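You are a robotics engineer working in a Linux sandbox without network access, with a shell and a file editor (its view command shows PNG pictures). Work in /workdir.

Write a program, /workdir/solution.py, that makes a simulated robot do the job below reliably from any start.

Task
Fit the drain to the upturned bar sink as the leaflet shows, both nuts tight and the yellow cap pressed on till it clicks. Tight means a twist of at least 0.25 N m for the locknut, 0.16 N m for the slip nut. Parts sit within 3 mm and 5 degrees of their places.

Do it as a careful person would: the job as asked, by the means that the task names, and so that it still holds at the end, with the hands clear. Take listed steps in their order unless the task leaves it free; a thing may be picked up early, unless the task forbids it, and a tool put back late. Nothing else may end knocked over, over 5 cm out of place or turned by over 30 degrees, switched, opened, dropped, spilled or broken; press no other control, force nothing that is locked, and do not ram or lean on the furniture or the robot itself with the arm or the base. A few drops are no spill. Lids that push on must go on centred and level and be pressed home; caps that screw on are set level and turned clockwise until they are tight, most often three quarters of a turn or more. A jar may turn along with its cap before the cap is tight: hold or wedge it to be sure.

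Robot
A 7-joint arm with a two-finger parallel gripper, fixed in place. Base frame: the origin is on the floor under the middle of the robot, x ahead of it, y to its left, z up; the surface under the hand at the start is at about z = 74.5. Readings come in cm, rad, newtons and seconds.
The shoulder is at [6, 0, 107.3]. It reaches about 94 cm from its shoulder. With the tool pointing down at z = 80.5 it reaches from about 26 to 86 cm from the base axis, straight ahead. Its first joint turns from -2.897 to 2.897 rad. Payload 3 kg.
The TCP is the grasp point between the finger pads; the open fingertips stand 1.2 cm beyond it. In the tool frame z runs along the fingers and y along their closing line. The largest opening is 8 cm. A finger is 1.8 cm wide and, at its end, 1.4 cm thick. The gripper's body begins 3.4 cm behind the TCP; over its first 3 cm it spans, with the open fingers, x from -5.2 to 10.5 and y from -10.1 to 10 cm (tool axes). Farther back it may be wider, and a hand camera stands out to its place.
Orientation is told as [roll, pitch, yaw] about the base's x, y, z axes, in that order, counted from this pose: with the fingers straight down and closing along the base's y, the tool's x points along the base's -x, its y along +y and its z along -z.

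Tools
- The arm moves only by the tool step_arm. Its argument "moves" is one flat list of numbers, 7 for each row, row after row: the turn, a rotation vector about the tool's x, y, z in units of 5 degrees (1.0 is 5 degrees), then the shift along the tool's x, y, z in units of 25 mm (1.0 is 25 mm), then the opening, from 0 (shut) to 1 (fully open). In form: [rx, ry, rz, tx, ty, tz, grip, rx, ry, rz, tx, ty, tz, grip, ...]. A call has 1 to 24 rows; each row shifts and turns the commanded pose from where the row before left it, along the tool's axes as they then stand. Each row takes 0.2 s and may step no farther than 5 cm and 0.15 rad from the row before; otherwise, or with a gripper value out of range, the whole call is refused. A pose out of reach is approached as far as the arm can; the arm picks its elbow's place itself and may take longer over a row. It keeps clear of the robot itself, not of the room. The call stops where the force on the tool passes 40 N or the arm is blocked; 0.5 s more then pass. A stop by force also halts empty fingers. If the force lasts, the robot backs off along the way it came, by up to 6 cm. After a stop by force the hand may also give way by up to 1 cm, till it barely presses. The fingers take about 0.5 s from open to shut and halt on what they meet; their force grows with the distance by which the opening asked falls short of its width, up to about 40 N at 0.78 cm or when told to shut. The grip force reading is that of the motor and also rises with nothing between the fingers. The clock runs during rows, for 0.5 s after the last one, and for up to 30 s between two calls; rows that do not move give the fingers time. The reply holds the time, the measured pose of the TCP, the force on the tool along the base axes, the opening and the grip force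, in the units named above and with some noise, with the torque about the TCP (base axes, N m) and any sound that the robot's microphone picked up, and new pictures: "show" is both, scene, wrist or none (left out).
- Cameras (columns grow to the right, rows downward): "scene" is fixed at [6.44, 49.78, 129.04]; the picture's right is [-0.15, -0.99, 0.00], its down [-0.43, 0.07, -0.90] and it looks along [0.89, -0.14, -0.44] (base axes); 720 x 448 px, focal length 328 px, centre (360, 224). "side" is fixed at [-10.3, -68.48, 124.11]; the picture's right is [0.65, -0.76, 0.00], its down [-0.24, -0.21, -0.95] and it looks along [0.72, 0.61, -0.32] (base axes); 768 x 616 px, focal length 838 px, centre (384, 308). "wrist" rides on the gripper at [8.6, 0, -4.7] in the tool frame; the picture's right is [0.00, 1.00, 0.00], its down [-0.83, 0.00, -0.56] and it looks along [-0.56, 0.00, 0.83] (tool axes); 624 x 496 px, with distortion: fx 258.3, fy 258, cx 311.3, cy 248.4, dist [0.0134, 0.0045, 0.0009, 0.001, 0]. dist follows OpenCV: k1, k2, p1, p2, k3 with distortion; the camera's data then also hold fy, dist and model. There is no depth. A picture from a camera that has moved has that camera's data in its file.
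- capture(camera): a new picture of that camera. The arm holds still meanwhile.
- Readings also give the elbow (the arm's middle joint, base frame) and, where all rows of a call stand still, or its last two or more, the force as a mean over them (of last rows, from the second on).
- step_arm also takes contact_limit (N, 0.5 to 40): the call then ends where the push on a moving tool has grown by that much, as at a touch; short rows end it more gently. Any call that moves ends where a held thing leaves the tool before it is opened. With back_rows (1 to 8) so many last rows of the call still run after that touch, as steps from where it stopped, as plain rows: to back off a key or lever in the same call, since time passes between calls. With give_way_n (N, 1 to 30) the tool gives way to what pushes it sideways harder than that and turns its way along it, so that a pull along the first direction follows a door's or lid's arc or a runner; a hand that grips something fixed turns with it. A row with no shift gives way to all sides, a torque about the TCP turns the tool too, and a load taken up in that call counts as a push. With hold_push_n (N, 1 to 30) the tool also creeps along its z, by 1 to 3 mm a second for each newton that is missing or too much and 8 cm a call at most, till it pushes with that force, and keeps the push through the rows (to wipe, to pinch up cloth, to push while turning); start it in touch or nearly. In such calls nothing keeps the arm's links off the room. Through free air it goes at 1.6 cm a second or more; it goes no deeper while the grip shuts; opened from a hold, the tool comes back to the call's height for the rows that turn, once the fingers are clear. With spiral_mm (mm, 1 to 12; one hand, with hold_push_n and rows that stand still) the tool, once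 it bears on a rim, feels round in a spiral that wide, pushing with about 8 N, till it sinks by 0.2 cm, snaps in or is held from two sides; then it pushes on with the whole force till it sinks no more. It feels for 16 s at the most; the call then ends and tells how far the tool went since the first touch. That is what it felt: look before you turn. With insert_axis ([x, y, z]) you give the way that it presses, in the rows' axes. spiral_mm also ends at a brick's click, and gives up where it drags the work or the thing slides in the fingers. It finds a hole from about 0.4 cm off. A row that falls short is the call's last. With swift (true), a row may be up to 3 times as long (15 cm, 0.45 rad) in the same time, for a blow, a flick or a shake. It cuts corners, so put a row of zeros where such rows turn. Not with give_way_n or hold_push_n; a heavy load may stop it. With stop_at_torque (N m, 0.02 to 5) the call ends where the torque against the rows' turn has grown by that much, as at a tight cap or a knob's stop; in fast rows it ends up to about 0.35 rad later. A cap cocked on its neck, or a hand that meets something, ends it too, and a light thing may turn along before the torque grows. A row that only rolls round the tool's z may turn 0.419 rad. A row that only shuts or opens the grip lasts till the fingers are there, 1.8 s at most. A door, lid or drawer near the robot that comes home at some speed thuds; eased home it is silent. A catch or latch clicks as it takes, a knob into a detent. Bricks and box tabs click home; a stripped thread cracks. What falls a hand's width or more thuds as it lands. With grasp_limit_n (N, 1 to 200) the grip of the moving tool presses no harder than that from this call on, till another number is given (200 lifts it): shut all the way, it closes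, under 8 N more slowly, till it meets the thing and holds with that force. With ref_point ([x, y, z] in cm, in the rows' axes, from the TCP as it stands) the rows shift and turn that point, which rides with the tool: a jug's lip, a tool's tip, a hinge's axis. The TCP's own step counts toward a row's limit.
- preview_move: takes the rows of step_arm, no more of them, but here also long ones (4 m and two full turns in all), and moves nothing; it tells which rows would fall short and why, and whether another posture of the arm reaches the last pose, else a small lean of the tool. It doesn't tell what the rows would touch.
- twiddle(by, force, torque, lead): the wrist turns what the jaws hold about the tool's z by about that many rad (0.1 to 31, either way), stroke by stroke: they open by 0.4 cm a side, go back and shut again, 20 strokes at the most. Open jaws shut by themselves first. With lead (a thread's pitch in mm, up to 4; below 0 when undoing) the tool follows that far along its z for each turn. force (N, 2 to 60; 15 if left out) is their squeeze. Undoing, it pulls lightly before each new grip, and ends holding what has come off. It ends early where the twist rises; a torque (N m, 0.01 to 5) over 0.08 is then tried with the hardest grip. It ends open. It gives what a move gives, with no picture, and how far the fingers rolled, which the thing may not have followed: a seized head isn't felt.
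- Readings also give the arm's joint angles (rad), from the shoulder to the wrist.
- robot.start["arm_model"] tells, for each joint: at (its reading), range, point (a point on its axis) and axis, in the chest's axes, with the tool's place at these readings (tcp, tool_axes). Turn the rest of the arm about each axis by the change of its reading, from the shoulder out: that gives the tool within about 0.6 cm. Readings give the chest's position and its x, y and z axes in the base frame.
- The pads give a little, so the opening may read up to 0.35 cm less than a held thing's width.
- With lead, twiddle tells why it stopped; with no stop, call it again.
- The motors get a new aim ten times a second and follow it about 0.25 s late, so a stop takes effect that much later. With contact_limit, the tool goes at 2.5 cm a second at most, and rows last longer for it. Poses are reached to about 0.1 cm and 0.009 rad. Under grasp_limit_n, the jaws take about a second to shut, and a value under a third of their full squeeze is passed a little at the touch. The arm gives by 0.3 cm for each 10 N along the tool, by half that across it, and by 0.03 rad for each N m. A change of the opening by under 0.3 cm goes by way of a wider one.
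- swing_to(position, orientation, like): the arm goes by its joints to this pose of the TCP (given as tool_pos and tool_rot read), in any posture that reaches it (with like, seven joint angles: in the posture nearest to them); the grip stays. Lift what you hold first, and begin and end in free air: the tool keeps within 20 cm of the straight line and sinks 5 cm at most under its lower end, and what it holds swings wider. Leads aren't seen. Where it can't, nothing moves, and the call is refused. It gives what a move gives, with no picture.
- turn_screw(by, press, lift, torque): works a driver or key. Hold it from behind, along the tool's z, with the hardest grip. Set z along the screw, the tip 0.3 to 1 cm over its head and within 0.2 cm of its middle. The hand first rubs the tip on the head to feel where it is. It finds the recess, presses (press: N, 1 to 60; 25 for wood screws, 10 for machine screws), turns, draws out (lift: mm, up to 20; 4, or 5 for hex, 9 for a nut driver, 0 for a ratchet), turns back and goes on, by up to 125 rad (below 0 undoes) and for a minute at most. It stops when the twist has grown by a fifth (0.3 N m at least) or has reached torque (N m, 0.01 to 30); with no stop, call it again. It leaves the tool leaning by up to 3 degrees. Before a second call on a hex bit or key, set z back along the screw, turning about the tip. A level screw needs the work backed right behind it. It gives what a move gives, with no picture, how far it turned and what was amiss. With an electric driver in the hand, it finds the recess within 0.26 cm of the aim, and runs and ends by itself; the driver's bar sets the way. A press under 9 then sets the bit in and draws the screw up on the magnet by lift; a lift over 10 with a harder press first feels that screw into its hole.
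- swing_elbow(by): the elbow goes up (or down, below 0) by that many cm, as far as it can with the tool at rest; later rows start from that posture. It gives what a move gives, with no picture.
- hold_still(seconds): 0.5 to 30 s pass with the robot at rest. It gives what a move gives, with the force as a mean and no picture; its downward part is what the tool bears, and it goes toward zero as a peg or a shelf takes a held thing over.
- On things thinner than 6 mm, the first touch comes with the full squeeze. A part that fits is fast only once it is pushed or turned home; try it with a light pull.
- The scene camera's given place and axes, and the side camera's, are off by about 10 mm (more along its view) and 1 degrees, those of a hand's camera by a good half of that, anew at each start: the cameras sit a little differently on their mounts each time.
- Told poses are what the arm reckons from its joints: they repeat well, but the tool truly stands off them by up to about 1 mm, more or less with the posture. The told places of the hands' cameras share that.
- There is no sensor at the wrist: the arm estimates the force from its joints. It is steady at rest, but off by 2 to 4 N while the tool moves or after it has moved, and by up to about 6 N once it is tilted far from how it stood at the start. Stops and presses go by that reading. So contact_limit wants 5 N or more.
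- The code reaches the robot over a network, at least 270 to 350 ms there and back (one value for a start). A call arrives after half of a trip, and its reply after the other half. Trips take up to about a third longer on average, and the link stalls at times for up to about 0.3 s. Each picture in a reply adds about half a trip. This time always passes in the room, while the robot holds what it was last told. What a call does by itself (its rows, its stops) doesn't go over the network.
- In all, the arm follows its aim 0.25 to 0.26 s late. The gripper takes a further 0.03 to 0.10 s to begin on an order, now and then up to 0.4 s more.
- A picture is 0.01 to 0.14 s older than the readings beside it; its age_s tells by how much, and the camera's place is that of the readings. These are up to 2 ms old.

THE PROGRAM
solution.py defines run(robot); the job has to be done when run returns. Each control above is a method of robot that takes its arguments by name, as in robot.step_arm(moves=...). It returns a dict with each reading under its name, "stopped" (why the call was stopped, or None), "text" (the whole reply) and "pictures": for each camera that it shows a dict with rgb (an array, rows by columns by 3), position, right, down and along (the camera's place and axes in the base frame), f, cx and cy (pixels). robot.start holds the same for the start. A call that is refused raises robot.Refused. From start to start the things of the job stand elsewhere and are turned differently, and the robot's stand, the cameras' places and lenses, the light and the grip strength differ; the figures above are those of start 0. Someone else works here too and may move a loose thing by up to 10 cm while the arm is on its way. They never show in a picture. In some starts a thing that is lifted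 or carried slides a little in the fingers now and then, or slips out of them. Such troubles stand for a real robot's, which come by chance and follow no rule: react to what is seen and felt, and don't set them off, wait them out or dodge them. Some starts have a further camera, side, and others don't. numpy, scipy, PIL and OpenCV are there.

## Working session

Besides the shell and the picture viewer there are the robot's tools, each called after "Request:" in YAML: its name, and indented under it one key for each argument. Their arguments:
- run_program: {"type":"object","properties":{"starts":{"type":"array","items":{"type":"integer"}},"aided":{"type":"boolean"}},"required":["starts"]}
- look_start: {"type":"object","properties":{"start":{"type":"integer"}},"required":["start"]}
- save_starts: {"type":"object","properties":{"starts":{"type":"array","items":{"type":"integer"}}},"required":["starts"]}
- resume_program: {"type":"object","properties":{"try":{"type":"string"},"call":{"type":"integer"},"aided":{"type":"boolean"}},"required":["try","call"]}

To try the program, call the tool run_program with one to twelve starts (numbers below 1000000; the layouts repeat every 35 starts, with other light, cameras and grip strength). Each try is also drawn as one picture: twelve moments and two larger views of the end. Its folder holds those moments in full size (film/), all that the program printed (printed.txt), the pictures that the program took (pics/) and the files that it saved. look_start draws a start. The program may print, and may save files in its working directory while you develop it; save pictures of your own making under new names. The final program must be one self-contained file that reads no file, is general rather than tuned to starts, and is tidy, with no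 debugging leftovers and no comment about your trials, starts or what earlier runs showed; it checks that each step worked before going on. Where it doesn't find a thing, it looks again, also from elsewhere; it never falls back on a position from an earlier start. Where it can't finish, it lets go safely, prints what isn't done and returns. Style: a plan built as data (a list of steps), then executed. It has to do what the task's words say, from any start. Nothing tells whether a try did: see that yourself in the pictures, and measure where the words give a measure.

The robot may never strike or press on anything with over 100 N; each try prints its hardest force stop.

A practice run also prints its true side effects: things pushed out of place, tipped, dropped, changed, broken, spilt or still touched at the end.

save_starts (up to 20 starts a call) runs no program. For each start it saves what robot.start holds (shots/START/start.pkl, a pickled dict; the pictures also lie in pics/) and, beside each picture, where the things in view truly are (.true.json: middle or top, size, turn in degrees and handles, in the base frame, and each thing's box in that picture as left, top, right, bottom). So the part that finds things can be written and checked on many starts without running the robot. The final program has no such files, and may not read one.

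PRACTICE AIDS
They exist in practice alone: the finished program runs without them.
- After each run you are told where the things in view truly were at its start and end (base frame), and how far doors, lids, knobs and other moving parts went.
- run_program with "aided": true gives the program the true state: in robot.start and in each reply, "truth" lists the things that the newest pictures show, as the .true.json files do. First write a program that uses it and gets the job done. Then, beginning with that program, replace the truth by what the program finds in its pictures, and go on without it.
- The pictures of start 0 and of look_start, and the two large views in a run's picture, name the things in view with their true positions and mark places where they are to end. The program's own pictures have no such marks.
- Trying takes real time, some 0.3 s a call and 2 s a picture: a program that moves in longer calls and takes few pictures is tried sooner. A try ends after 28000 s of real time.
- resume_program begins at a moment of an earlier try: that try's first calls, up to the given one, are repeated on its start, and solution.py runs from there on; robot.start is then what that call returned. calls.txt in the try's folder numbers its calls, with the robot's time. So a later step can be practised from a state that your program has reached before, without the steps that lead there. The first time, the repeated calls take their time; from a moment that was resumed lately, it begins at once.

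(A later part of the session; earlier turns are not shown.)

```bash
cd /workdir; cat src/d_view.py src/e_shape.py src/f_parts.py
```

```text
# ---------------------------------------------------------------- pictures

BINS = 12                                # directions in which edges are told apart


def camera_pose(picture):
    axes = np.array([picture["right"], picture["down"], picture["along"]], float).T
    return Pose(np.array(picture["position"], float), Rotation.from_matrix(axes).as_matrix())


def sample(image, pixels):
    """The image's values at fractional pixels (column, row), of any shape."""
    flat = pixels.reshape(-1, 2)
    padded = np.zeros(((len(flat) // 1024 + 1) * 1024, 2), np.float32)
    padded[:len(flat)] = flat
    values = cv2.remap(image, padded.reshape(-1, 1024, 2), None, cv2.INTER_LINEAR, borderMode=cv2.BORDER_REPLICATE)
    return values.reshape(len(padded), -1)[:len(flat)].reshape(pixels.shape[:-1] + image.shape[2:])


class View:
    """A picture of the wrist camera, with its lens, its place and its edges."""

    def __init__(self, picture, tool, width, trim, room=None):
        self.picture, self.tool, self.trim, self.room = picture, tool, trim, room
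        self.told = camera_pose(picture)
        self.rgb = np.ascontiguousarray(picture["rgb"])
        self.size = np.array(self.rgb.shape[1::-1])
        r, g, b = cv2.split(cv2.GaussianBlur(np.sqrt(self.rgb.astype(np.float32) + 8), (0, 0), 0.8))
        grey = (r + g + b) / 3
        self.tones = cv2.merge([grey, 1.2 * (r - g), 1.2 * (g - b)])
        self.hues = 2 * np.log(cv2.merge([r / g, g / b, grey / np.median(grey)]))
        self.free = np.pad(np.ones(self.size[::-1] - 8, bool), 4)
        self.maps = {}
        self.screen = None               # a shape that hides what is behind it, and its origin
        for finger in finger_points(width):
            self.blank(tool(finger))

    def blank(self, points):
        """Leave out what these points, as a solid, hide."""
        hidden = np.zeros(self.free.shape, np.uint8)
        cv2.fillConvexPoly(hidden, cv2.convexHull(self.project(points).astype(np.int32)), 1)
        self.free &= cv2.dilate(hidden, np.ones((7, 7), np.uint8)) == 0

    @property
    def eye(self):
        return (self.told @ Pose(self.trim[:3], turn(self.trim[3:6]))).shifted(Z * self.trim[6])

    def project(self, points):
        eye, lens = self.eye, self.picture
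        local = (points - eye.p) @ eye.R
        depth = np.maximum(local[..., 2], 0.3)
        x, y = np.clip(local[..., 0] / depth, -3, 3), np.clip(local[..., 1] / depth, -3, 3)
        k1, k2, p1, p2, k3 = lens["dist"]
        r2 = x * x + y * y
        radial = 1 + r2 * (k1 + r2 * (k2 + r2 * k3))
        u = x * radial + 2 * p1 * x * y + p2 * (r2 + 2 * x * x)
        v = y * radial + p1 * (r2 + 2 * y * y) + 2 * p2 * x * y
        return np.stack([lens["f"] * u + lens["cx"], lens["fy"] * v + lens["cy"]], -1) - 0.5

    def sees(self, points):
        """Which points lie in or about the picture, near enough and not behind the sink."""
        seen = ((np.abs(self.project(points) - self.size / 2) < self.size / 2 + 20).all(-1)
                & (np.linalg.norm(points - self.eye.p, axis=-1) < (48 if self.room else 70)))
        if self.room:
            seen[seen] = self.room.in_sight(self.eye.p, points[seen] + 0.5 * Z)
        return seen

    def shows(self, points, pixels):
        """Which of n x m points, at these pixels, are not hidden."""
        shown = self.free[self.cells(pixels)]
        if self.screen:
            shape, origin = self.screen
            shown = shown & ~shape.hides(points - origin, (self.eye.p - origin)[None])
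        return shown

    def cells(self, pixels):
        """Row and column indices of pixels, held inside the picture."""
        whole = np.clip(np.rint(pixels), 0, self.size - 1).astype(int)
        return whole[..., 1], whole[..., 0]

    def edges(self, slack):
        """For each direction: how clear an edge there is within slack pixels, in per cent."""
        if slack not in self.maps:
            gx, gy = (cv2.Sobel(self.tones, cv2.CV_32F, *order, scale=1 / 8) for order in ((1, 0), (0, 1)))
            xx, xy, yy = (gx * gx).sum(2), (gx * gy).sum(2), (gy * gy).sum(2)
            strength = np.sqrt(np.hypot(xx - yy, 2 * xy))
            clear = strength ** 2 / (strength ** 2 + 0.12 ** 2)
            doubled = np.arctan2(2 * xy, xx - yy)
            disc = cv2.getStructuringElement(cv2.MORPH_ELLIPSE, (2 * slack + 1,) * 2)
            layers = np.zeros((BINS, *clear.shape), np.int8)
            for k in range(BINS):
                layer = clear * np.maximum(np.cos(doubled - math.tau * k / BINS), 0) ** 3
                layer = cv2.GaussianBlur(cv2.dilate(layer, disc), (0, 0), 0.4 + 0.6 * slack)
                layers[k] = np.rint(100 * (layer - 0.6 * cv2.blur(layer, (31, 31))))
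            self.maps = dict([*self.maps.items(), (slack, layers)][-4:])
        return self.maps[slack]


# ---------------------------------------------------------------- shapes and how they look

def circle(radius, z, spacing):
    a = np.linspace(0, math.tau, max(12, round(math.tau * radius / spacing)), endpoint=False)
    return (np.c_[radius * np.cos(a), radius * np.sin(a), np.full(len(a), z)],
            np.c_[-np.sin(a), np.cos(a), np.zeros(len(a))])


def segment(a, b, spacing):
    a, b = np.array(a, float), np.array(b, float)
    n = max(1, round(norm(b - a) / spacing))
    return a + (b - a) * ((np.arange(n) + 0.5) / n)[:, None], np.tile(unit(b - a), (n, 1))


def polygon(corners):
    return tuple(zip(corners, corners[1:] + corners[:1]))


def rectangle(u0, u1, v0, v1, z):
    return polygon([(u0, v0, z), (u1, v0, z), (u1, v1, z), (u0, v1, z)])


def hexagon(flats, z):
    r = flats / math.sqrt(3)
    return polygon([(r * math.cos(deg(a)), r * math.sin(deg(a)), z) for a in range(0, 360, 60)])


@dataclass(frozen=True, eq=False)
class Shape:
    """A thing round its z axis, by the edges that it shows in a picture."""
    rims: tuple = ()                     # circles: radius, height
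    walls: tuple = ()                    # cylinders, seen by their flanks: radius, from, to
    lines: tuple = ()                    # straight edges: from, to
    solids: tuple = ()                   # tubes that hide what is behind: inner, outer, from, to

    def __add__(self, other):
        return Shape(self.rims + other.rims, self.walls + other.walls,
                     self.lines + other.lines, self.solids + other.solids)

    def outline(self, eyes, spacing):
        """For each of n eyes: m points on the edges, their directions, and which are seen."""
        fixed = [circle(*rim, spacing) for rim in self.rims] + [segment(*line, spacing) for line in self.lines]
        points, along = ([np.tile(np.vstack(part), (len(eyes), 1, 1))] for part in zip(*fixed))
        bearing, distance = np.arctan2(eyes[:, 1], eyes[:, 0]), np.hypot(eyes[:, 0], eyes[:, 1])
        shown = [np.ones(points[0].shape[:2], bool)]
        for radius, low, high in self.walls:
            flank = segment(Z * low, Z * high, 1.3 * spacing)[0]
            for side in (-1, 1):
                a = bearing + side * np.arccos(radius / np.maximum(distance, radius))
                points.append(radius * np.c_[np.cos(a), np.sin(a), 0 * a][:, None] + flank)
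                along.append(np.tile(Z, points[-1].shape[:2] + (1,)))
                shown.append(np.repeat(distance[:, None] > radius + 0.15 * np.abs(eyes[:, 2:]), len(flank), 1))
        points = np.concatenate(points, 1)
        return points, np.concatenate(along, 1), np.concatenate(shown, 1) & ~self.hides(points, eyes)

    def hides(self, points, eyes):
        rays = eyes[:, None] - points
        rise = np.where(np.abs(rays[..., 2]) < 1e-6, 1e-6, rays[..., 2])
        a = (rays[..., :2] ** 2).sum(-1) + 1e-9
        b = (rays[..., :2] * points[..., :2]).sum(-1)
        c = (points[..., :2] ** 2).sum(-1)
        hidden = np.zeros(points.shape[:2], bool)
        for inner, outer, low, high in self.solids:
            t0, t1 = (low + 0.03 - points[..., 2]) / rise, (high - 0.03 - points[..., 2]) / rise
            t0, t1 = np.maximum(np.minimum(t0, t1), 0), np.minimum(np.maximum(t0, t1), 1)
            near, start, end = (a * t * t + 2 * b * t + c for t in (np.clip(-b / a, t0, t1), t0, t1))
            hidden |= (t1 > t0) & (near < (outer - 0.04) ** 2) & (np.maximum(start, end) > (inner + 0.04) ** 2)
        return hidden


def drawn(view, shape, places, turns, spacing):
    """The shape's edges in a view, for n poses: points, pixels, their normals, which are seen."""
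    eyes = np.einsum("ni,nij->nj", view.eye.p - places, turns)
    points, along, seen = shape.outline(eyes, spacing)
    world = points @ turns.transpose(0, 2, 1) + places[:, None]
    pixels = view.project(world)
    along = view.project(world + 0.02 * along @ turns.transpose(0, 2, 1)) - pixels
    normals = along[..., ::-1] * [-1, 1] / (np.linalg.norm(along, axis=-1, keepdims=True) + 1e-9)
    return points, pixels, normals, seen & view.shows(world, pixels)


def support(views, shape, places, turns, slack, spacing):
    """How well the pictures bear out the shape's edges, for each of n poses; about 0 to 0.8."""
    total, count = np.zeros(len(places)), np.zeros(len(places))
    for view in views:
        for some in batches(len(places), 500):
            some = some[view.sees(places[some])]
            if len(some):
                _, pixels, normals, seen = drawn(view, shape, places[some], turns[some], spacing)
                bins = np.rint(np.arctan2(normals[..., 1], normals[..., 0]) * BINS / math.pi).astype(int) % BINS
                total[some] += (view.edges(slack)[(bins, *view.cells(pixels))] * seen).sum(1, dtype=np.float32)
                count[some] += seen.sum(1)
    return total / 100 / (count + 3 / spacing)


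def nearest_edges(view, pixels, normals, reach):
    """How far along each normal the picture's edge lies, and how clear it is."""
    steps = np.arange(-reach - 1, reach + 1.01, 0.5)
    line = pixels[:, None] + steps[:, None] * normals[:, None]
    beside = (normals[:, ::-1] * [-1, 1])[:, None]
    profile = sum(sample(view.tones, line + k * beside) for k in (-1, 0, 1)) / 3
    slope = np.linalg.norm(profile[:, 2:] - profile[:, :-2], axis=-1)
    before, here, after = slope[:, :-2], slope[:, 1:-1], slope[:, 2:]
    clear = here ** 2 / (here ** 2 + 0.12 ** 2) * ((here >= before) & (here > after))
    best = np.argmax(clear * here ** 0.3 * np.exp(-(steps[2:-2] / reach) ** 2), 1)
    before, here, after, clear = (v[np.arange(len(best)), best] for v in (before, here, after, clear))
    return steps[2:-2][best] + 0.25 * (before - after) / np.minimum(before - 2 * here + after, -1e-6), clear


def refine(views, scene, spread, reaches=(5, 3, 3, 2, 2, 2)):
    """Least squares on the edges.  scene(x) gives the shapes with their poses for the
    unknowns x, which are about 0 with the given spread.  Returns x and, for each bit
    of edge, how clearly it was found in its place."""
    spread = np.array(spread, float)
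    x = np.zeros(len(spread))
    for reach in reaches:
        marks, offsets, clears = [], [], []
        for k, (shape, pose) in enumerate(scene(x)):
            for view in views:
                *all_of, seen = drawn(view, shape, pose.p[None], pose.R[None], 0.2)
                points, pixels, normals = (v[seen] for v in all_of)
                if len(points) and view.sees(pose.p[None])[0]:
                    offset, clear = nearest_edges(view, pixels, normals, reach)
                    marks.append((k, view, points, pixels, normals))
                    offsets.append(offset)
                    clears.append(clear)
        if not marks:
            return x, np.zeros(0)
        offset, clear = np.concatenate(offsets), np.concatenate(clears)
        columns = []
        for small in np.eye(len(x)) * 1e-3:
            moved = scene(x + small)
            columns.append(np.concatenate([((view.project(moved[k][1](points)) - pixels) * normals).sum(1) / 1e-3
                                           for k, view, points, pixels, normals in marks]))
        jacobian, step = np.array(columns).T, np.zeros(len(x))
        for scale in (reach / 2, reach / 3, reach / 4, reach / 4):
            weighted = jacobian.T * (0.3 * clear / (1 + ((offset - jacobian @ step) / scale) ** 2))
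            step = np.linalg.solve(weighted @ jacobian + np.diag(spread ** -2), weighted @ offset - x / spread ** 2)
        x = x + step
    scene(x)
    return x, clear * (np.abs(offset - jacobian @ step) < 1.0)


# ---------------------------------------------------------------- the things of the job

@dataclass(frozen=True, eq=False)
class Part:
    """A part as it stands the right way up, with its origin in the middle of its foot."""
    name: str
    shape: Shape
    radius: float
    height: float
    core: tuple                          # a circle inside its material: radius, height
    tint: tuple                          # its hues (see View), and how far they may be off
    width: float = 0.0                   # between the fingers
    pinch: float = 0.0                   # the height at which they take it
    depth: float = 0.0                   # how far their tips should go beyond that
    force: float = 0.0
    either_way_up: bool = False
    flats: bool = False

    @property
    def middle(self):
        return Z * self.height / 2

    @property
    def thin(self):
        return self.height < 0.5

    @property
    def hull(self):
        return np.vstack([circle(self.radius, z, 0.5)[0] for z in (0, self.height / 2, self.height)])


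def ring(inner, outer, height):
    return Shape(rims=((inner, height), (outer, height), (inner, 0.0), (outer, 0.0)),
                 solids=((inner, outer, 0.0, height),))


# The sink, from the middle of its bottom: two pads, the label and the foot of the boss.
MARKINGS = Shape(rims=((3.87, 0.0),),
                 lines=(rectangle(-5.0, 5.0, 4.6, 7.0, 0.06) + rectangle(-5.0, 5.0, -7.0, -4.6, 0.06)
                        + rectangle(-6.71, -4.89, -3.51, 3.51, 0.03)))
BARE_DRAIN = Shape(rims=((1.27, 3.86), (1.83, 3.97), (1.92, 2.45), (2.33, 2.3), (2.33, 0.53)),
                   walls=((1.92, 2.45, 3.7), (2.33, 0.53, 2.3)),
                   solids=((1.27, 1.92, 2.2, 3.86), (1.27, 2.33, 0.0, 2.3)))
DRAIN_AND_PIPE = BARE_DRAIN + Shape(solids=((0.0, 1.5, 4.0, 12.6),))
MARKINGS_ROUND = BARE_DRAIN + Shape(rims=MARKINGS.rims)
PEG_TOPS = Shape(lines=sum((polygon([tuple(p) for p in circle(2.2, PEG + 0.15 - SINK, 1.1)[0] + [u, v, 0]])
                            for u, v in PEGS), ()))
LEAFLET = Shape(lines=tuple(((u, 16, z - SINK), (u, 44, z - SINK)) for u, z in ((17.4, 74.8), (32.4, 100.85))))
BARE_SINK = Part("sink", MARKINGS + BARE_DRAIN, 4.0, 0.0, (5.8, 0.0), ((0.02, 0.0, 0.0), (0.15, 0.2, 2.0)))
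SINK_IN_JIG = replace(BARE_SINK, shape=BARE_SINK.shape + PEG_TOPS)

GASKET = Part("rubber gasket", ring(2.4, 2.91, 0.3), 2.9, 0.3, (2.64, 0.15),
              ((0.04, 0.01, -0.8), (0.2, 0.2, 0.45)), width=0.57, pinch=0.15, depth=0.6, force=15,
              either_way_up=True)
FRICTION_RING = Part("friction ring", ring(2.4, 2.93, 0.2), 2.9, 0.2, (2.66, 0.1),
                     ((0.64, 0.15, -0.2), (0.28, 0.25, 1.0)), width=5.8, pinch=0.1, depth=0.48, force=10,
                     either_way_up=True)
LOCKNUT = Part("locknut",
               Shape(rims=((2.38, 1.0), (2.38, 0.0)), lines=hexagon(5.71, 1.0) + hexagon(5.71, 0.0),
                     solids=((2.38, 2.95, 0.0, 1.0),)),
               3.2, 1.0, (2.62, 0.5), ((0.05, 0.07, 0.0), (0.16, 0.24, 1.2)),
               width=5.68, pinch=0.55, depth=0.38, force=20, either_way_up=True, flats=True)
WASHER = Part("flanged washer",
              Shape(rims=((1.07, 1.15), (1.28, 1.15), (1.39, 0.28), (1.67, 0.18), (1.67, 0.0), (1.07, 0.0)),
                    walls=((1.36, 0.35, 1.1),), solids=((1.07, 1.36, 0.0, 1.15), (1.07, 1.67, 0.0, 0.18))),
              1.66, 1.15, (1.22, 0.55), ((-0.35, -0.43, -0.4), (0.3, 0.3, 1.2)),
              width=2.67, pinch=0.75, depth=0.33, force=10)
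TAILPIECE = Part("tailpiece",
                 Shape(rims=((1.41, 8.46), (1.55, 8.46), (1.88, 0.16)), walls=((1.57, 0.25, 8.4),),
                       solids=((1.41, 1.56, 0.0, 8.46),)),
                 1.85, 8.5, (1.5, 4.2), ((0.15, 0.2, -0.3), (0.5, 0.6, 3.0)),
                 width=3.15, pinch=6.8, depth=1.18, force=15)
SLIP_NUT = Part("slip nut",
                Shape(rims=((1.64, 1.78), (2.26, 1.78), (2.44, -0.02), (2.0, 0.0)), walls=((2.44, 0.05, 1.65),),
                      solids=((1.64, 2.3, 1.5, 1.78), (2.0, 2.4, 0.0, 1.65))),
                2.4, 1.8, (2.05, 1.4), ((0.04, 0.06, 0.2), (0.13, 0.17, 0.7)),
                width=4.75, pinch=0.95, depth=0.53, force=25)
CAP = Part("yellow cap",
           Shape(rims=((1.93, 1.6), (1.92, 0.0), (1.6, 0.0)), walls=((1.92, 0.0, 1.6),),
                 solids=((0.0, 1.92, 1.4, 1.6), (1.6, 1.92, 0.0, 1.6))),
           1.93, 1.7, (1.4, 1.1), ((0.15, 0.95, 0.0), (0.25, 0.42, 1.2)),
           width=3.8, pinch=0.85, depth=0.53, force=30)
PARTS = (FRICTION_RING, WASHER, CAP, GASKET, SLIP_NUT, LOCKNUT, TAILPIECE)    # the plainest to see first


@dataclass(frozen=True)
class Seat:
    """Where a part goes, by the heights of its foot."""
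    entry: float                         # where it first meets what is there
    let_go: float
    rest: float                          # where it then lies
    play: float                          # how much higher it may stop, or lie
    off: float                           # how far it may lie from the drain's axis
    tilt: float
    on: Part = None                      # what it is aimed at, if not the drain


SEATS = {
    GASKET: Seat(DRAIN, DRAIN + 0.3, BOSS, 2.6, 0.8, deg(40)),
    FRICTION_RING: Seat(DRAIN, BOSS + 0.5, BOSS + 0.3, 2.2, 0.8, deg(40)),
    LOCKNUT: Seat(DRAIN, BOSS + 1.75, BOSS + 1.4, 0.6, 0.3, deg(6)),
    WASHER: Seat(DRAIN, DRAIN - 0.13, DRAIN - 0.15, 0.35, 0.17, deg(6)),
    TAILPIECE: Seat(DRAIN + 1.0, DRAIN + 0.1, DRAIN + 0.1, 0.5, 0.4, deg(4), WASHER),
    SLIP_NUT: Seat(DRAIN + 8.6, DRAIN + 4.1, DRAIN - 0.4, 0.8, 0.3, deg(7), TAILPIECE),
    CAP: Seat(DRAIN + 8.6, DRAIN + 7.35, DRAIN + 7.3, 0.4, 0.4, deg(6), TAILPIECE),
}
LOCKNUT_HOME = BOSS + 0.5                # the heights of the nuts' feet when they are screwed down
SLIP_NUT_HOME = DRAIN - 1.1
```

```bash
cd /workdir; cat src/g_find.py src/h_pilot.py
```

```text
# ---------------------------------------------------------------- finding things in pictures

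def likeness(views, part, places, turns):
    """How like the part's colour the pictures are where it would be, for n poses; 0 to 1."""
    total, count = np.zeros(len(places)), np.zeros(len(places))
    core = circle(*part.core, part.core[0] / 2)[0]
    for view in views:
        for some in batches(len(places), 4000):
            some = some[view.sees(places[some] + turns[some] @ part.middle)]
            points = core @ turns[some].transpose(0, 2, 1) + places[some, None]
            pixels = view.project(points)
            off = (((sample(view.hues, pixels) - part.tint[0]) / part.tint[1]) ** 2).sum(-1)
            free = view.shows(points, pixels)
            total[some] += (free / (1 + off ** 2)).sum(1)
            count[some] += free.sum(1)
    return total / np.maximum(count, 1)


def merit(views, part, places, turns, slack, spacing):
    """Edges and colour together, for n poses."""
    scores, colour = np.zeros(len(places)), likeness(views, part, places, turns)
    likely = np.flatnonzero(colour > 0.12)
    scores[likely] = support(views, part.shape, places[likely], turns[likely], slack, spacing)
    return scores * (0.4 + 0.6 * colour)


def peaks(places, scores, count, apart):
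    """Indices of the best scores that lie apart."""
    scores, best = scores.copy(), []
    while len(best) < count and len(scores) and scores.max() > 0.03:
        best.append(scores.argmax())
        scores[np.linalg.norm(places - places[best[-1]], axis=1) < apart] = 0
    return best


def varied(part, pose, x):
    """The pose shifted by x[:3] and turned by x[3:], in the part's own axes and about its middle."""
    return pose.turned(pose.R @ x[3:], pose(part.middle)).shifted(pose.R @ x[:3])


def home_in(views, part, pose, spread, slacks=(4, 3, 2, 2, 1)):
    """Draw poses round the guess, and narrow down on the best of them."""
    random = np.random.default_rng(0)
    mean, root = np.zeros(6), np.diag(spread)
    for slack in slacks:
        x = mean + random.standard_normal((400, 6)) @ root.T
        x[0] = mean
        turns = pose.R @ Rotation.from_rotvec(x[:, 3:]).as_matrix()
        places = pose(part.middle + x[:, :3]) - turns @ part.middle
        best = x[np.argsort(-merit(views, part, places, turns, slack, part.radius / 4))[:20]]
        mean = best[:8].mean(0)
        root = np.linalg.cholesky(np.cov(best.T) + np.diag((0.08 * np.array(spread)) ** 2 + 1e-9))
    return varied(part, pose, mean)


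@dataclass(frozen=True)
class Fit:
    pose: Pose
    quality: float                       # the share of the edges found, less for a wrong colour
    evidence: float                      # edges found against edges missed


def fit(views, part, guess, spread=(0.3, 0.3, 0.3, 0.15, 0.15, 0.15), reaches=(4, 3, 2, 2, 2)):
    x, found = refine(views, lambda x: [(part.shape, varied(part, guess, x))], spread, reaches)
    pose = varied(part, guess, x)
    found = found * min(1, 0.3 + 1.2 * likeness(views, part, pose.p[None], pose.R[None])[0])
    return Fit(pose, found.sum() / (len(found) + 4), float((found - 0.4).sum()))


def upended(part, pose):
    return pose.turned(pose.R[:, 0] * math.pi, pose(part.middle))


def best_of(fits):
    return max(fits, key=lambda one: one.evidence)


def fit_widely(views, part, guesses):
    """The best fit near any of the guesses, with the part either way up."""
    swing = 0.4 / max(part.radius, part.height / 2)
    spread = (0.4, 0.4, 0.3, swing, swing, 0.25 * part.flats)
    if not part.either_way_up:
        guesses = guesses + [upended(part, guess) for guess in guesses]
    found = best_of(fit(views, part, start) for guess in guesses
                    for start in (guess, home_in(views, part, guess, spread)))
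    if part.either_way_up and found.pose.axis[2] < 0:
        return replace(found, pose=upended(part, found.pose))
    return found


def grounded(views, room, part, found):
    """The fit, corrected to lie flat on the ground if that agrees with the pictures."""
    up, middle = Z * np.sign(found.pose.axis[2]), found.pose(part.middle)
    height = np.median(room.ground(0.85 * part.hull[:, :2] + middle[:2])) + part.height / 2
    if angle(found.pose.axis, up) > deg(8) or abs(middle[2] - height) > 0.8:
        return found
    level = align(found.pose.axis, up) @ found.pose.R
    guess = Pose(np.r_[middle[:2], height] - level @ part.middle, level)
    flat = fit(views, part, guess, (0.3, 0.3, 0.03, 0.002, 0.002, 0.1), (8, 5, 3, 2, 2))
    return flat if flat.quality > 0.85 * found.quality else found


def lowered(room, part, spots, attitude):
    """The height of the part's middle when it is let down, so turned, over each spot."""
    hull = (part.hull - part.middle) @ attitude.T
    return np.concatenate([(room.ground(spots[some, None] + hull[:, :2]) - hull[:, 2]).max(1)
                           for some in batches(len(spots), 1000)])


def resting_poses(room, part, spots, attitude):
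    """Places and turns of the part lying at the spots, flat or leaning on a step."""
    heights, turns = lowered(room, part, spots, attitude), np.tile(attitude, (len(spots), 1, 1))
    astride = np.flatnonzero(heights - room.ground(spots) > ((part.hull - part.middle) @ attitude[2]).max() + 0.2)
    if part.height < part.radius:
        for tilt, way in grid(np.radians([8, 15, 22, 29, 36, 43]), np.radians(np.arange(0, 360, 45))):
            leaning = turn(room.jig.R @ [math.cos(way), math.sin(way), 0] * tilt) @ attitude
            lower = lowered(room, part, spots[astride], leaning)
            better = lower < heights[astride]
            heights[astride[better]], turns[astride[better]] = lower[better], leaning
    return np.c_[spots, heights] - turns @ part.middle, turns


def attitudes(part, fallen):
    """How the part may lie: the right way up, or else on its head or its side."""
    if not fallen:
        return [turn(Z * deg(a)) for a in ((0, 20, 40) if part.flats else (0,))]
    sides = [turn(Z * deg(a)) @ turn(X * math.pi / 2) for a in range(0, 180, 15)]
    return ([] if part.either_way_up else [turn(X * math.pi)]) + ([] if part.thin else sides)


def candidates(views, room, part, spots):
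    """Fits of the part at the most likely of the spots, best first."""
    for other, pose in room.parts.items():
        if other is not part:
            spots = spots[np.linalg.norm(spots - pose(other.middle)[:2], axis=1) > other.radius + 0.5]
    fits = []
    for fallen in (False, True):
        poses = [resting_poses(room, part, spots, attitude) for attitude in attitudes(part, fallen)]
        if poses and not any(one.quality > 0.65 and one.evidence > 40 for one in fits):
            places, turns = (np.concatenate(column) for column in zip(*poses))
            scores = merit(views, part, places, turns, 3, part.radius / 4)
            for k in peaks(places + turns @ part.middle, scores, 3, 2.5):
                found = fit_widely(views, part, [Pose(places[k], turns[k])])
                if found.quality > 0.42 and room.could_carry(found.pose(part.hull)):
                    fits.append(found)
    return sorted(fits, key=lambda one: -one.evidence)


def spot_sink(view):
    """The best fit of the sink in its jig to one picture, or None."""
    spots = grid(np.arange(-10, 95, 0.7), np.arange(-90, 90, 0.7), [SINK])
    level = np.tile(np.eye(3), (len(spots), 1, 1))
    grey = likeness([view], SINK_IN_JIG, spots, level) > 0.5
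    spots, level = spots[grey], level[grey]
    spots = spots[peaks(spots, support([view], MARKINGS_ROUND, spots, level, 2, 0.6), 25, 1.0)]
    if not len(spots):
        return None
    yaws = np.array([turn(Z * deg(a)) for a in range(0, 360, 4)])
    places, turns = np.repeat(spots, len(yaws), 0), np.tile(yaws, (len(spots), 1, 1))
    best = merit([view], SINK_IN_JIG, places, turns, 3, 0.8).argmax()
    return fit([view], SINK_IN_JIG, Pose(places[best], turns[best]), (0.5, 0.5, 0.5, 0.005, 0.005, 0.05))


def spot_leaflet(views, sink):
    """The frame in which the leaflet's foot and top edge lie as in LEAFLET, or None."""
    shifts, yaws = grid(np.arange(-9, 9, 0.25), np.radians(np.arange(-8, 9))).T
    places, turns = sink(shifts[:, None] * X), sink.R @ Rotation.from_rotvec(yaws[:, None] * Z).as_matrix()
    scores = support(views, LEAFLET, places, turns, 2, 1.0)
    return Pose(places[scores.argmax()], turns[scores.argmax()]).at_height(0) if scores.max() > 0.42 else None


def calibrate(views, trim, guess):
    """Find the sink, and how the camera truly sits (trim), from pictures all round the drain."""
    marks = np.vstack([np.array(MARKINGS.lines)[:, 0], Z * 4])
    seen = []
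    for view in views:
        alone = home_in([view], BARE_SINK, guess, (1.0, 1.0, 0.7, 0.01, 0.01, 0.03), (12, 8, 6, 4, 3, 2, 1))
        seen.append(view.project(alone(marks)))
        view.maps.clear()

    def scene(x):
        trim[:6] = x[4:]
        return [(BARE_SINK.shape, guess.turned(Z * x[3], guess.p).shifted(x[:3]))]

    def misfit(x):
        points = scene(x)[0][1](marks)
        return np.r_[np.ravel([view.project(points) - pixels for view, pixels in zip(views, seen)]) / 2, x / spread]

    spread = np.array([1.5, 1.5, 1.0, 0.05, 0.5, 0.5, 0.5, 0.01, 0.01, 0.01])
    rough = least_squares(misfit, np.zeros(10), loss="cauchy", f_scale=2.0, x_scale=spread).x
    x, found = refine(views, lambda x: scene(rough + x), spread, (6, 4, 3, 3, 2, 2, 2))
    return Fit(scene(rough + x)[0][1], found.mean(), float((found - 0.45).sum()))


# ---------------------------------------------------------------- moving about and looking

class Pilot:
    """Finds the hand a clear way through the room, and drives it."""

    def __init__(self, arm):
        self.arm, self.chain = arm, arm.chain
        self.room = None

    def leeway(self, tool):
        """What the arm has to spare at this pose, in reach and between its links and the room; 0 if nothing."""
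        q = self.chain.solve(tool, 0.15)
        if q is None or q[3] > 2.8 or q[5] < (-0.15 if abs(q[4]) < 1.2 else 0.5):
            return 0.0
        return min(30 * (q[3] - STRAIGHT) ** 2, self.room.gap(self.chain.links(q)) - LINK)

    def reaches(self, *poses):
        return all(self.leeway(tool) > 1.3 for tool in poses)

    def body(self):
        """Points on the hand and on what it holds, in the tool's frame."""
        points = hand_points(self.arm.width)
        return np.vstack([points, self.arm.hold(self.arm.held.hull)]) if self.arm.held else points

    def raised(self, pose, height):
        """The pose lifted to a height, and drawn in or turned as far as it takes; with its joint angles."""
        for righted, yaw, inward in grid((0, 1), (0, 0.4, -0.4), (0, 2, 4, 7, 10)):
            lifted = pose.turned(righted * rotvec(align(pose.axis, -Z)) + yaw * Z, pose.p)
            lifted = lifted.at_height(max(height, pose.p[2]))
            lifted = lifted.shifted(inward * unit((self.chain.shoulder - pose.p) * [1, 1, 0]))
            q = self.chain.solve(lifted, 0.05)
            if q is not None:
                return lifted, q
        return None

    def sweep(self, a, qa, b, qb):
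        """Poses and joint angles from a to b, evenly in the joints."""
        off_a, off_b = self.chain.forward(qa)[0].inverse @ a, self.chain.forward(qb)[0].inverse @ b
        twist = rotvec(off_a.R.T @ off_b.R)
        poses, postures, last = [a], [qa], None
        for share in np.linspace(0, 1, math.ceil(np.abs(qb - qa).sum() / 0.02) + 2):
            q = qa + share * (qb - qa)
            off = Pose(off_a.p + share * (off_b.p - off_a.p), off_a.R @ turn(share * twist))
            pose = self.chain.forward(q)[0] @ off
            if len(poses[-1].towards(pose)) > 1:
                poses.append(last[0])
                postures.append(last[1])
            last = pose, q
        return poses + [b], postures + [qb]

    def route(self, goal):
        """The lowest clear way: up, across and down."""
        body, here, ways = self.body(), self.arm.pose, []
        enough = min(2.0, self.room.gap(here(body)) - 0.2, self.room.gap(goal(body)) - 0.2) if self.room else 0
        for height in (0, 88, 94, 100, 106, 112):
            start, end = self.raised(here, height), self.raised(goal, height)
            if start and end:
                across, postures = self.sweep(*start, *end)
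                path = here.towards(start[0]) + across + [end[0]] + end[0].towards(goal)
                if not self.room:
                    return path
                fine = [pose for a, b in zip([here] + path, path) for pose in a.towards(b, 2.0, 0.1)]
                gap = min(self.room.gap(np.vstack([pose(body) for pose in fine])),
                          self.room.gap(np.vstack([self.chain.links(q) for q in postures])) - LINK)
                if gap >= enough:
                    return path
                ways.append((gap, path))
        gap, path = max(ways, key=lambda way: way[0], default=(-1, None))
        if gap < min(0.5, enough):
            raise Setback("there is no clear way for the hand")
        return path

    def travel(self, goal):
        for _ in range(2):
            self.arm.follow(self.route(goal), all_the_way=False)
            if norm(self.arm.pose.p - goal.p) < 0.6 and norm(rotvec(self.arm.pose.R.T @ goal.R)) < 0.04:
                return
            self.untangle()
        raise Setback("the arm fell short")

    def untangle(self):
        """Go up high and take a plain posture there, with all joints far from their ends."""
        arm = self.arm
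        heading = turn(Z * self.chain.bearing(arm.pose.p))
        plain = Pose(self.chain.shoulder + heading @ [50, 0, 14], heading @ DOWN)
        for goal in (arm.pose.shifted(Z * 8), Pose(plain.p, arm.pose.R)):
            arm.follow(arm.pose.towards(goal), all_the_way=False)
        arm.read(arm.robot.swing_to(position=plain.p.tolist(),
                                    orientation=Rotation.from_matrix(plain.R @ DOWN).as_euler("xyz").tolist(),
                                    like=self.chain.solve(plain).tolist()))


class Eye:
    """Takes the wrist camera to where it sees a place."""

    def __init__(self, pilot):
        self.pilot, self.arm = pilot, pilot.arm
        self.mount = self.arm.pose.inverse @ camera_pose(self.arm.robot.start["pictures"]["wrist"])
        self.trim = np.zeros(7)          # the camera's true shift and turn on its mount, and its error in height

    def shoot(self):
        picture = self.arm.robot.capture(camera="wrist")["pictures"]["wrist"]
        return View(picture, camera_pose(picture) @ self.mount.inverse, self.arm.width, self.trim, self.pilot.room)

    def vantage(self, target, distance, yaw, tilt, off):
        """The tool's pose that shows the target at off from the picture's middle, and the ray to it."""
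        attitude = turn(Z * (self.arm.chain.bearing(target) + deg(yaw))) @ DOWN @ turn(Y * deg(tilt))
        ray = attitude @ self.mount.R @ unit([*off, 1])
        return Pose(target - distance * ray - attitude @ self.mount.p, attitude), ray

    def usable(self, tool, target, but=None):
        room, eye = self.pilot.room, tool(self.mount.p)
        sight = np.linspace(target + (7.0 if room.on_axis(target) else 3.5) * unit(eye - target), eye, 14)
        return room.gap(tool(hand_points(8))) > 2.5 and room.gap(sight, but) > 0.8 and self.pilot.leeway(tool) > 4.0

    def look_at(self, target, distance, slant=deg(15), earlier=(), but=None):
        """A picture of the target, from about that slant and from elsewhere than the earlier views; or None."""
        options = []
        for yaw, tilt, farther in grid(range(-105, 200, 30), (-15, 0, 17, 34, 50), (0, 0.3, 0.7)):
            for off in ((0, 0), (0.45, -0.1), (-0.45, -0.1), (0, -0.45), (0, 0.35)):
                tool, ray = self.vantage(target, distance * (1 + farther), yaw, tilt, off)
                apart = min([angle(ray, target - view.eye.p) for view in earlier] + [deg(35) + slant / 2])
                cost = (0.15 * norm(rotvec(self.arm.pose.R.T @ tool.R)) + abs(angle(ray, -Z) - slant)
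                        + 0.4 * norm(off) + 1.2 * farther - 2.5 * apart)
                options.append((cost, tool))
        for _, tool in sorted(options, key=lambda option: option[0]):
            if self.usable(tool, target, but):
                self.pilot.travel(tool)
                return self.shoot()
        return None
```

```bash
cd /workdir; cat src/i_scout.py; dev/build final; awk 'length>120' solution.py | wc -l; grep -n -i -E "truth|open\(|pickle|debug|TODO|start [0-9]|run [0-9]|layout" solution.py; python3 -m pyflakes solution.py 2>&1 | head
```

```text
CALIBRATION = ((24, 0, 0, (0.3, 0)), (14, 0, 34, (-0.4, 0)), (14, -90, 0, (0, 0.2)), (22, -90, 34, (0.4, -0.3)),
               (15, 0, -15, (0, 0)), (14, 90, 0, (0.3, -0.3)), (22, 90, 34, (-0.4, -0.3)),
               (20, 180, 0, (-0.3, 0.1)), (14, 180, 45, (0, 0)))      # distance, yaw, tilt, off
SURVEY = ((2, 28), (-15, 32), (-21, 12), (-21, -12), (-14, -32), (6, -29))
WIDER_SURVEY = ((18, -36), (19, -15), (18, 4), (0, 0), (8, 22), (-2, 42), (-26, 36), (-28, 0),
                (-26, -36), (-4, -44), (-4, -18))


class Scout:
    """Keeps track of where the sink and the parts are."""

    def __init__(self, eye):
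        self.eye, self.pilot = eye, eye.pilot
        self.sink = None
        self.fitted = {}                 # part -> its pose on the drain, in the sink's frame

    @property
    def room(self):
        return self.pilot.room

    def find_sink(self):
        """Look round from high up, then go all round the drain."""
        self.pilot.room = None
        chain = self.pilot.chain
        for reach, bearing in ((40, 25), (40, -15), (40, 65), (55, 5), (55, 45), (40, -55), (40, 100)):
            heading = turn(Z * deg(bearing))
            self.pilot.travel(Pose(chain.shoulder + heading @ [reach, 0, 11], heading @ DOWN))
            overview = self.eye.shoot()
            rough = spot_sink(overview)
            if rough and rough.quality > 0.6 and rough.evidence > 120:
                break
        else:
            raise Setback("the sink is not to be seen")
        self.settle_on(rough.pose)
        views, drain = [], self.sink(3 * Z)
        for vantage in CALIBRATION:
            tool = self.eye.vantage(drain, *vantage)[0]
            if self.eye.usable(tool, drain + Z):
                self.pilot.travel(tool)
                views.append(self.eye.shoot())
        found = calibrate(views, self.eye.trim, self.sink) if len(views) > 3 else None
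        if not found or found.quality < 0.6:
            self.eye.trim[:] = 0
            raise Setback("the sink could not be measured")
        self.eye.trim[6] += SINK - found.pose.p[2]
        self.settle_on(found.pose)
        self.room.leaflet = spot_leaflet([overview] + views, self.sink) or self.room.leaflet

    def settle_on(self, sink):
        self.sink = Pose(sink.p, align(sink.axis, Z) @ sink.R).at_height(SINK)
        self.pilot.room = Room(self.sink.at_height(0))

    def sink_in(self, view):
        """The sink's pose as this picture has it, by its pads and label."""
        look = replace(BARE_SINK, shape=Shape(lines=MARKINGS.lines, solids=((0, 2.6, 0, self.room.stack - SINK),)))
        if WASHER not in self.fitted:
            bare = Shape(BARE_DRAIN.rims[:2], BARE_DRAIN.walls[:1], MARKINGS.lines, BARE_DRAIN.solids)
            look = replace(look, shape=bare)
        spread = (0.3, 0.3, 0.1, 0.001, 0.001, 0.03)
        found = fit([view], look, self.sink, spread, (8, 5, 3, 2, 2))
        for wide in (1.0, 2.5):
            if found.quality < 0.6:
                rough = home_in([view], look, self.sink, (wide, wide, 0.05, 0, 0, 0.06 * wide), (12, 8, 6, 4, 2, 1))
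                found = best_of([found, fit([view], look, rough, spread)])
        if found.quality < 0.4:
            raise Setback("the sink is not where it was")
        self.sink = found.pose.at_height(SINK)
        if norm((self.sink.p - self.room.jig.p)[:2]) > 0.8:
            self.room.jig = self.sink.at_height(0)
        return found.pose

    def survey(self, places, distance=32):
        views = (self.eye.look_at(np.r_[place, self.room.ground(place)], distance, slant=0) for place in places)
        return list(filter(None, views))

    def in_jig(self, places):
        return self.room.jig(np.c_[places, np.zeros(len(places))])[:, :2]

    def everywhere(self):
        return self.in_jig(grid(np.arange(-34, 28, 0.6), np.arange(-50, 50, 0.6)))

    def find_parts(self):
        """Note where the parts lie; those not seen now are searched for when they are wanted."""
        views = self.survey(self.in_jig(SURVEY))
        for part in PARTS:
            for found in candidates(views, self.room, part, self.everywhere())[:1]:
                self.room.parts[part] = found.pose

    def inspect(self, part, guess):
        """The part's pose from two close views about the guess, or None if it is not there."""
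        on_drain, guesses = self.room.on_axis(guess(part.middle)), [guess]
        if on_drain:
            heights = np.arange(SEATS[part].rest, SEATS[part].entry + 0.5, 1.2)
            guesses += [Pose(self.sink.at_height(z).p, guess.R) for z in heights]
        if part not in self.fitted:
            self.room.parts[part] = guess
        views, misses = [], []
        while len(views) < 2:
            view = self.eye.look_at(guess(part.middle), 15 + part.height / 2, deg(45 if on_drain else 15),
                                    views + misses, part)
            if not view:
                return None
            if on_drain:
                view.screen = (DRAIN_AND_PIPE if part is SLIP_NUT else BARE_DRAIN), self.sink_in(view).p
            found = fit_widely(views + [view], part, guesses)
            if fit([view], part, found.pose, (0.05,) * 3 + (0.02,) * 3).quality > 0.45:
                views.append(view)
                guesses = guesses + [found.pose]
            else:
                misses.append(view)
                if len(misses) > len(views) + (2 if on_drain else 0):
                    return None
        if found.pose(part.middle)[2] > SINK - 1 and found.quality < 0.56:     # pads and label can mimic a part
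            return None
        if not on_drain:
            found = grounded(views, self.room, part, found)
            if not self.room.could_carry(found.pose(part.hull)):
                return None
            self.recheck_neighbours(views, part)
        self.room.parts[part] = found.pose
        return found.pose

    def recheck_neighbours(self, views, part):
        """Follow up other parts close by that have been moved."""
        here = self.room.parts[part].p
        for other, pose in list(self.room.parts.items()):
            if other is not part and norm(pose.p - here) < 14 and fit(views, other, pose).quality < 0.3:
                for found in candidates(views, self.room, other, self.around(pose.p))[:1]:
                    if found.quality > 0.55:
                        self.room.parts[other] = found.pose

    @staticmethod
    def around(point):
        return point[:2] + grid(*[np.arange(-15, 15, 0.6)] * 2)

    def locate(self, part):
        """The part's pose: where it was last seen, or else near by, or else anywhere."""
        last = self.room.parts.get(part)
        pose = self.inspect(part, last) if last else None
        rounds = [(self.in_jig(SURVEY), 32, self.everywhere()), (self.in_jig(WIDER_SURVEY), 30, self.everywhere())]
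        if last:
            aside = self.in_jig(np.array([[0, 6], [0, -6]])) - self.room.jig.p[:2]
            rounds.insert(0, (last.p[:2] + aside, 28, self.around(last.p)))
        for places, distance, spots in rounds:
            if pose:
                break
            self.room.parts.pop(part, None)
            for found in candidates(self.survey(places, distance), self.room, part, spots)[:3]:
                pose = pose or self.inspect(part, found.pose)
        pose = pose or self.inspect(part, self.sink.at_height(SEATS[part].rest))
        if not pose:
            self.room.parts.pop(part, None)
            raise Failure(f"the {part.name} is nowhere to be seen")
        return pose
1920 solution.py
0
python3.13: No module named pyflakes
```

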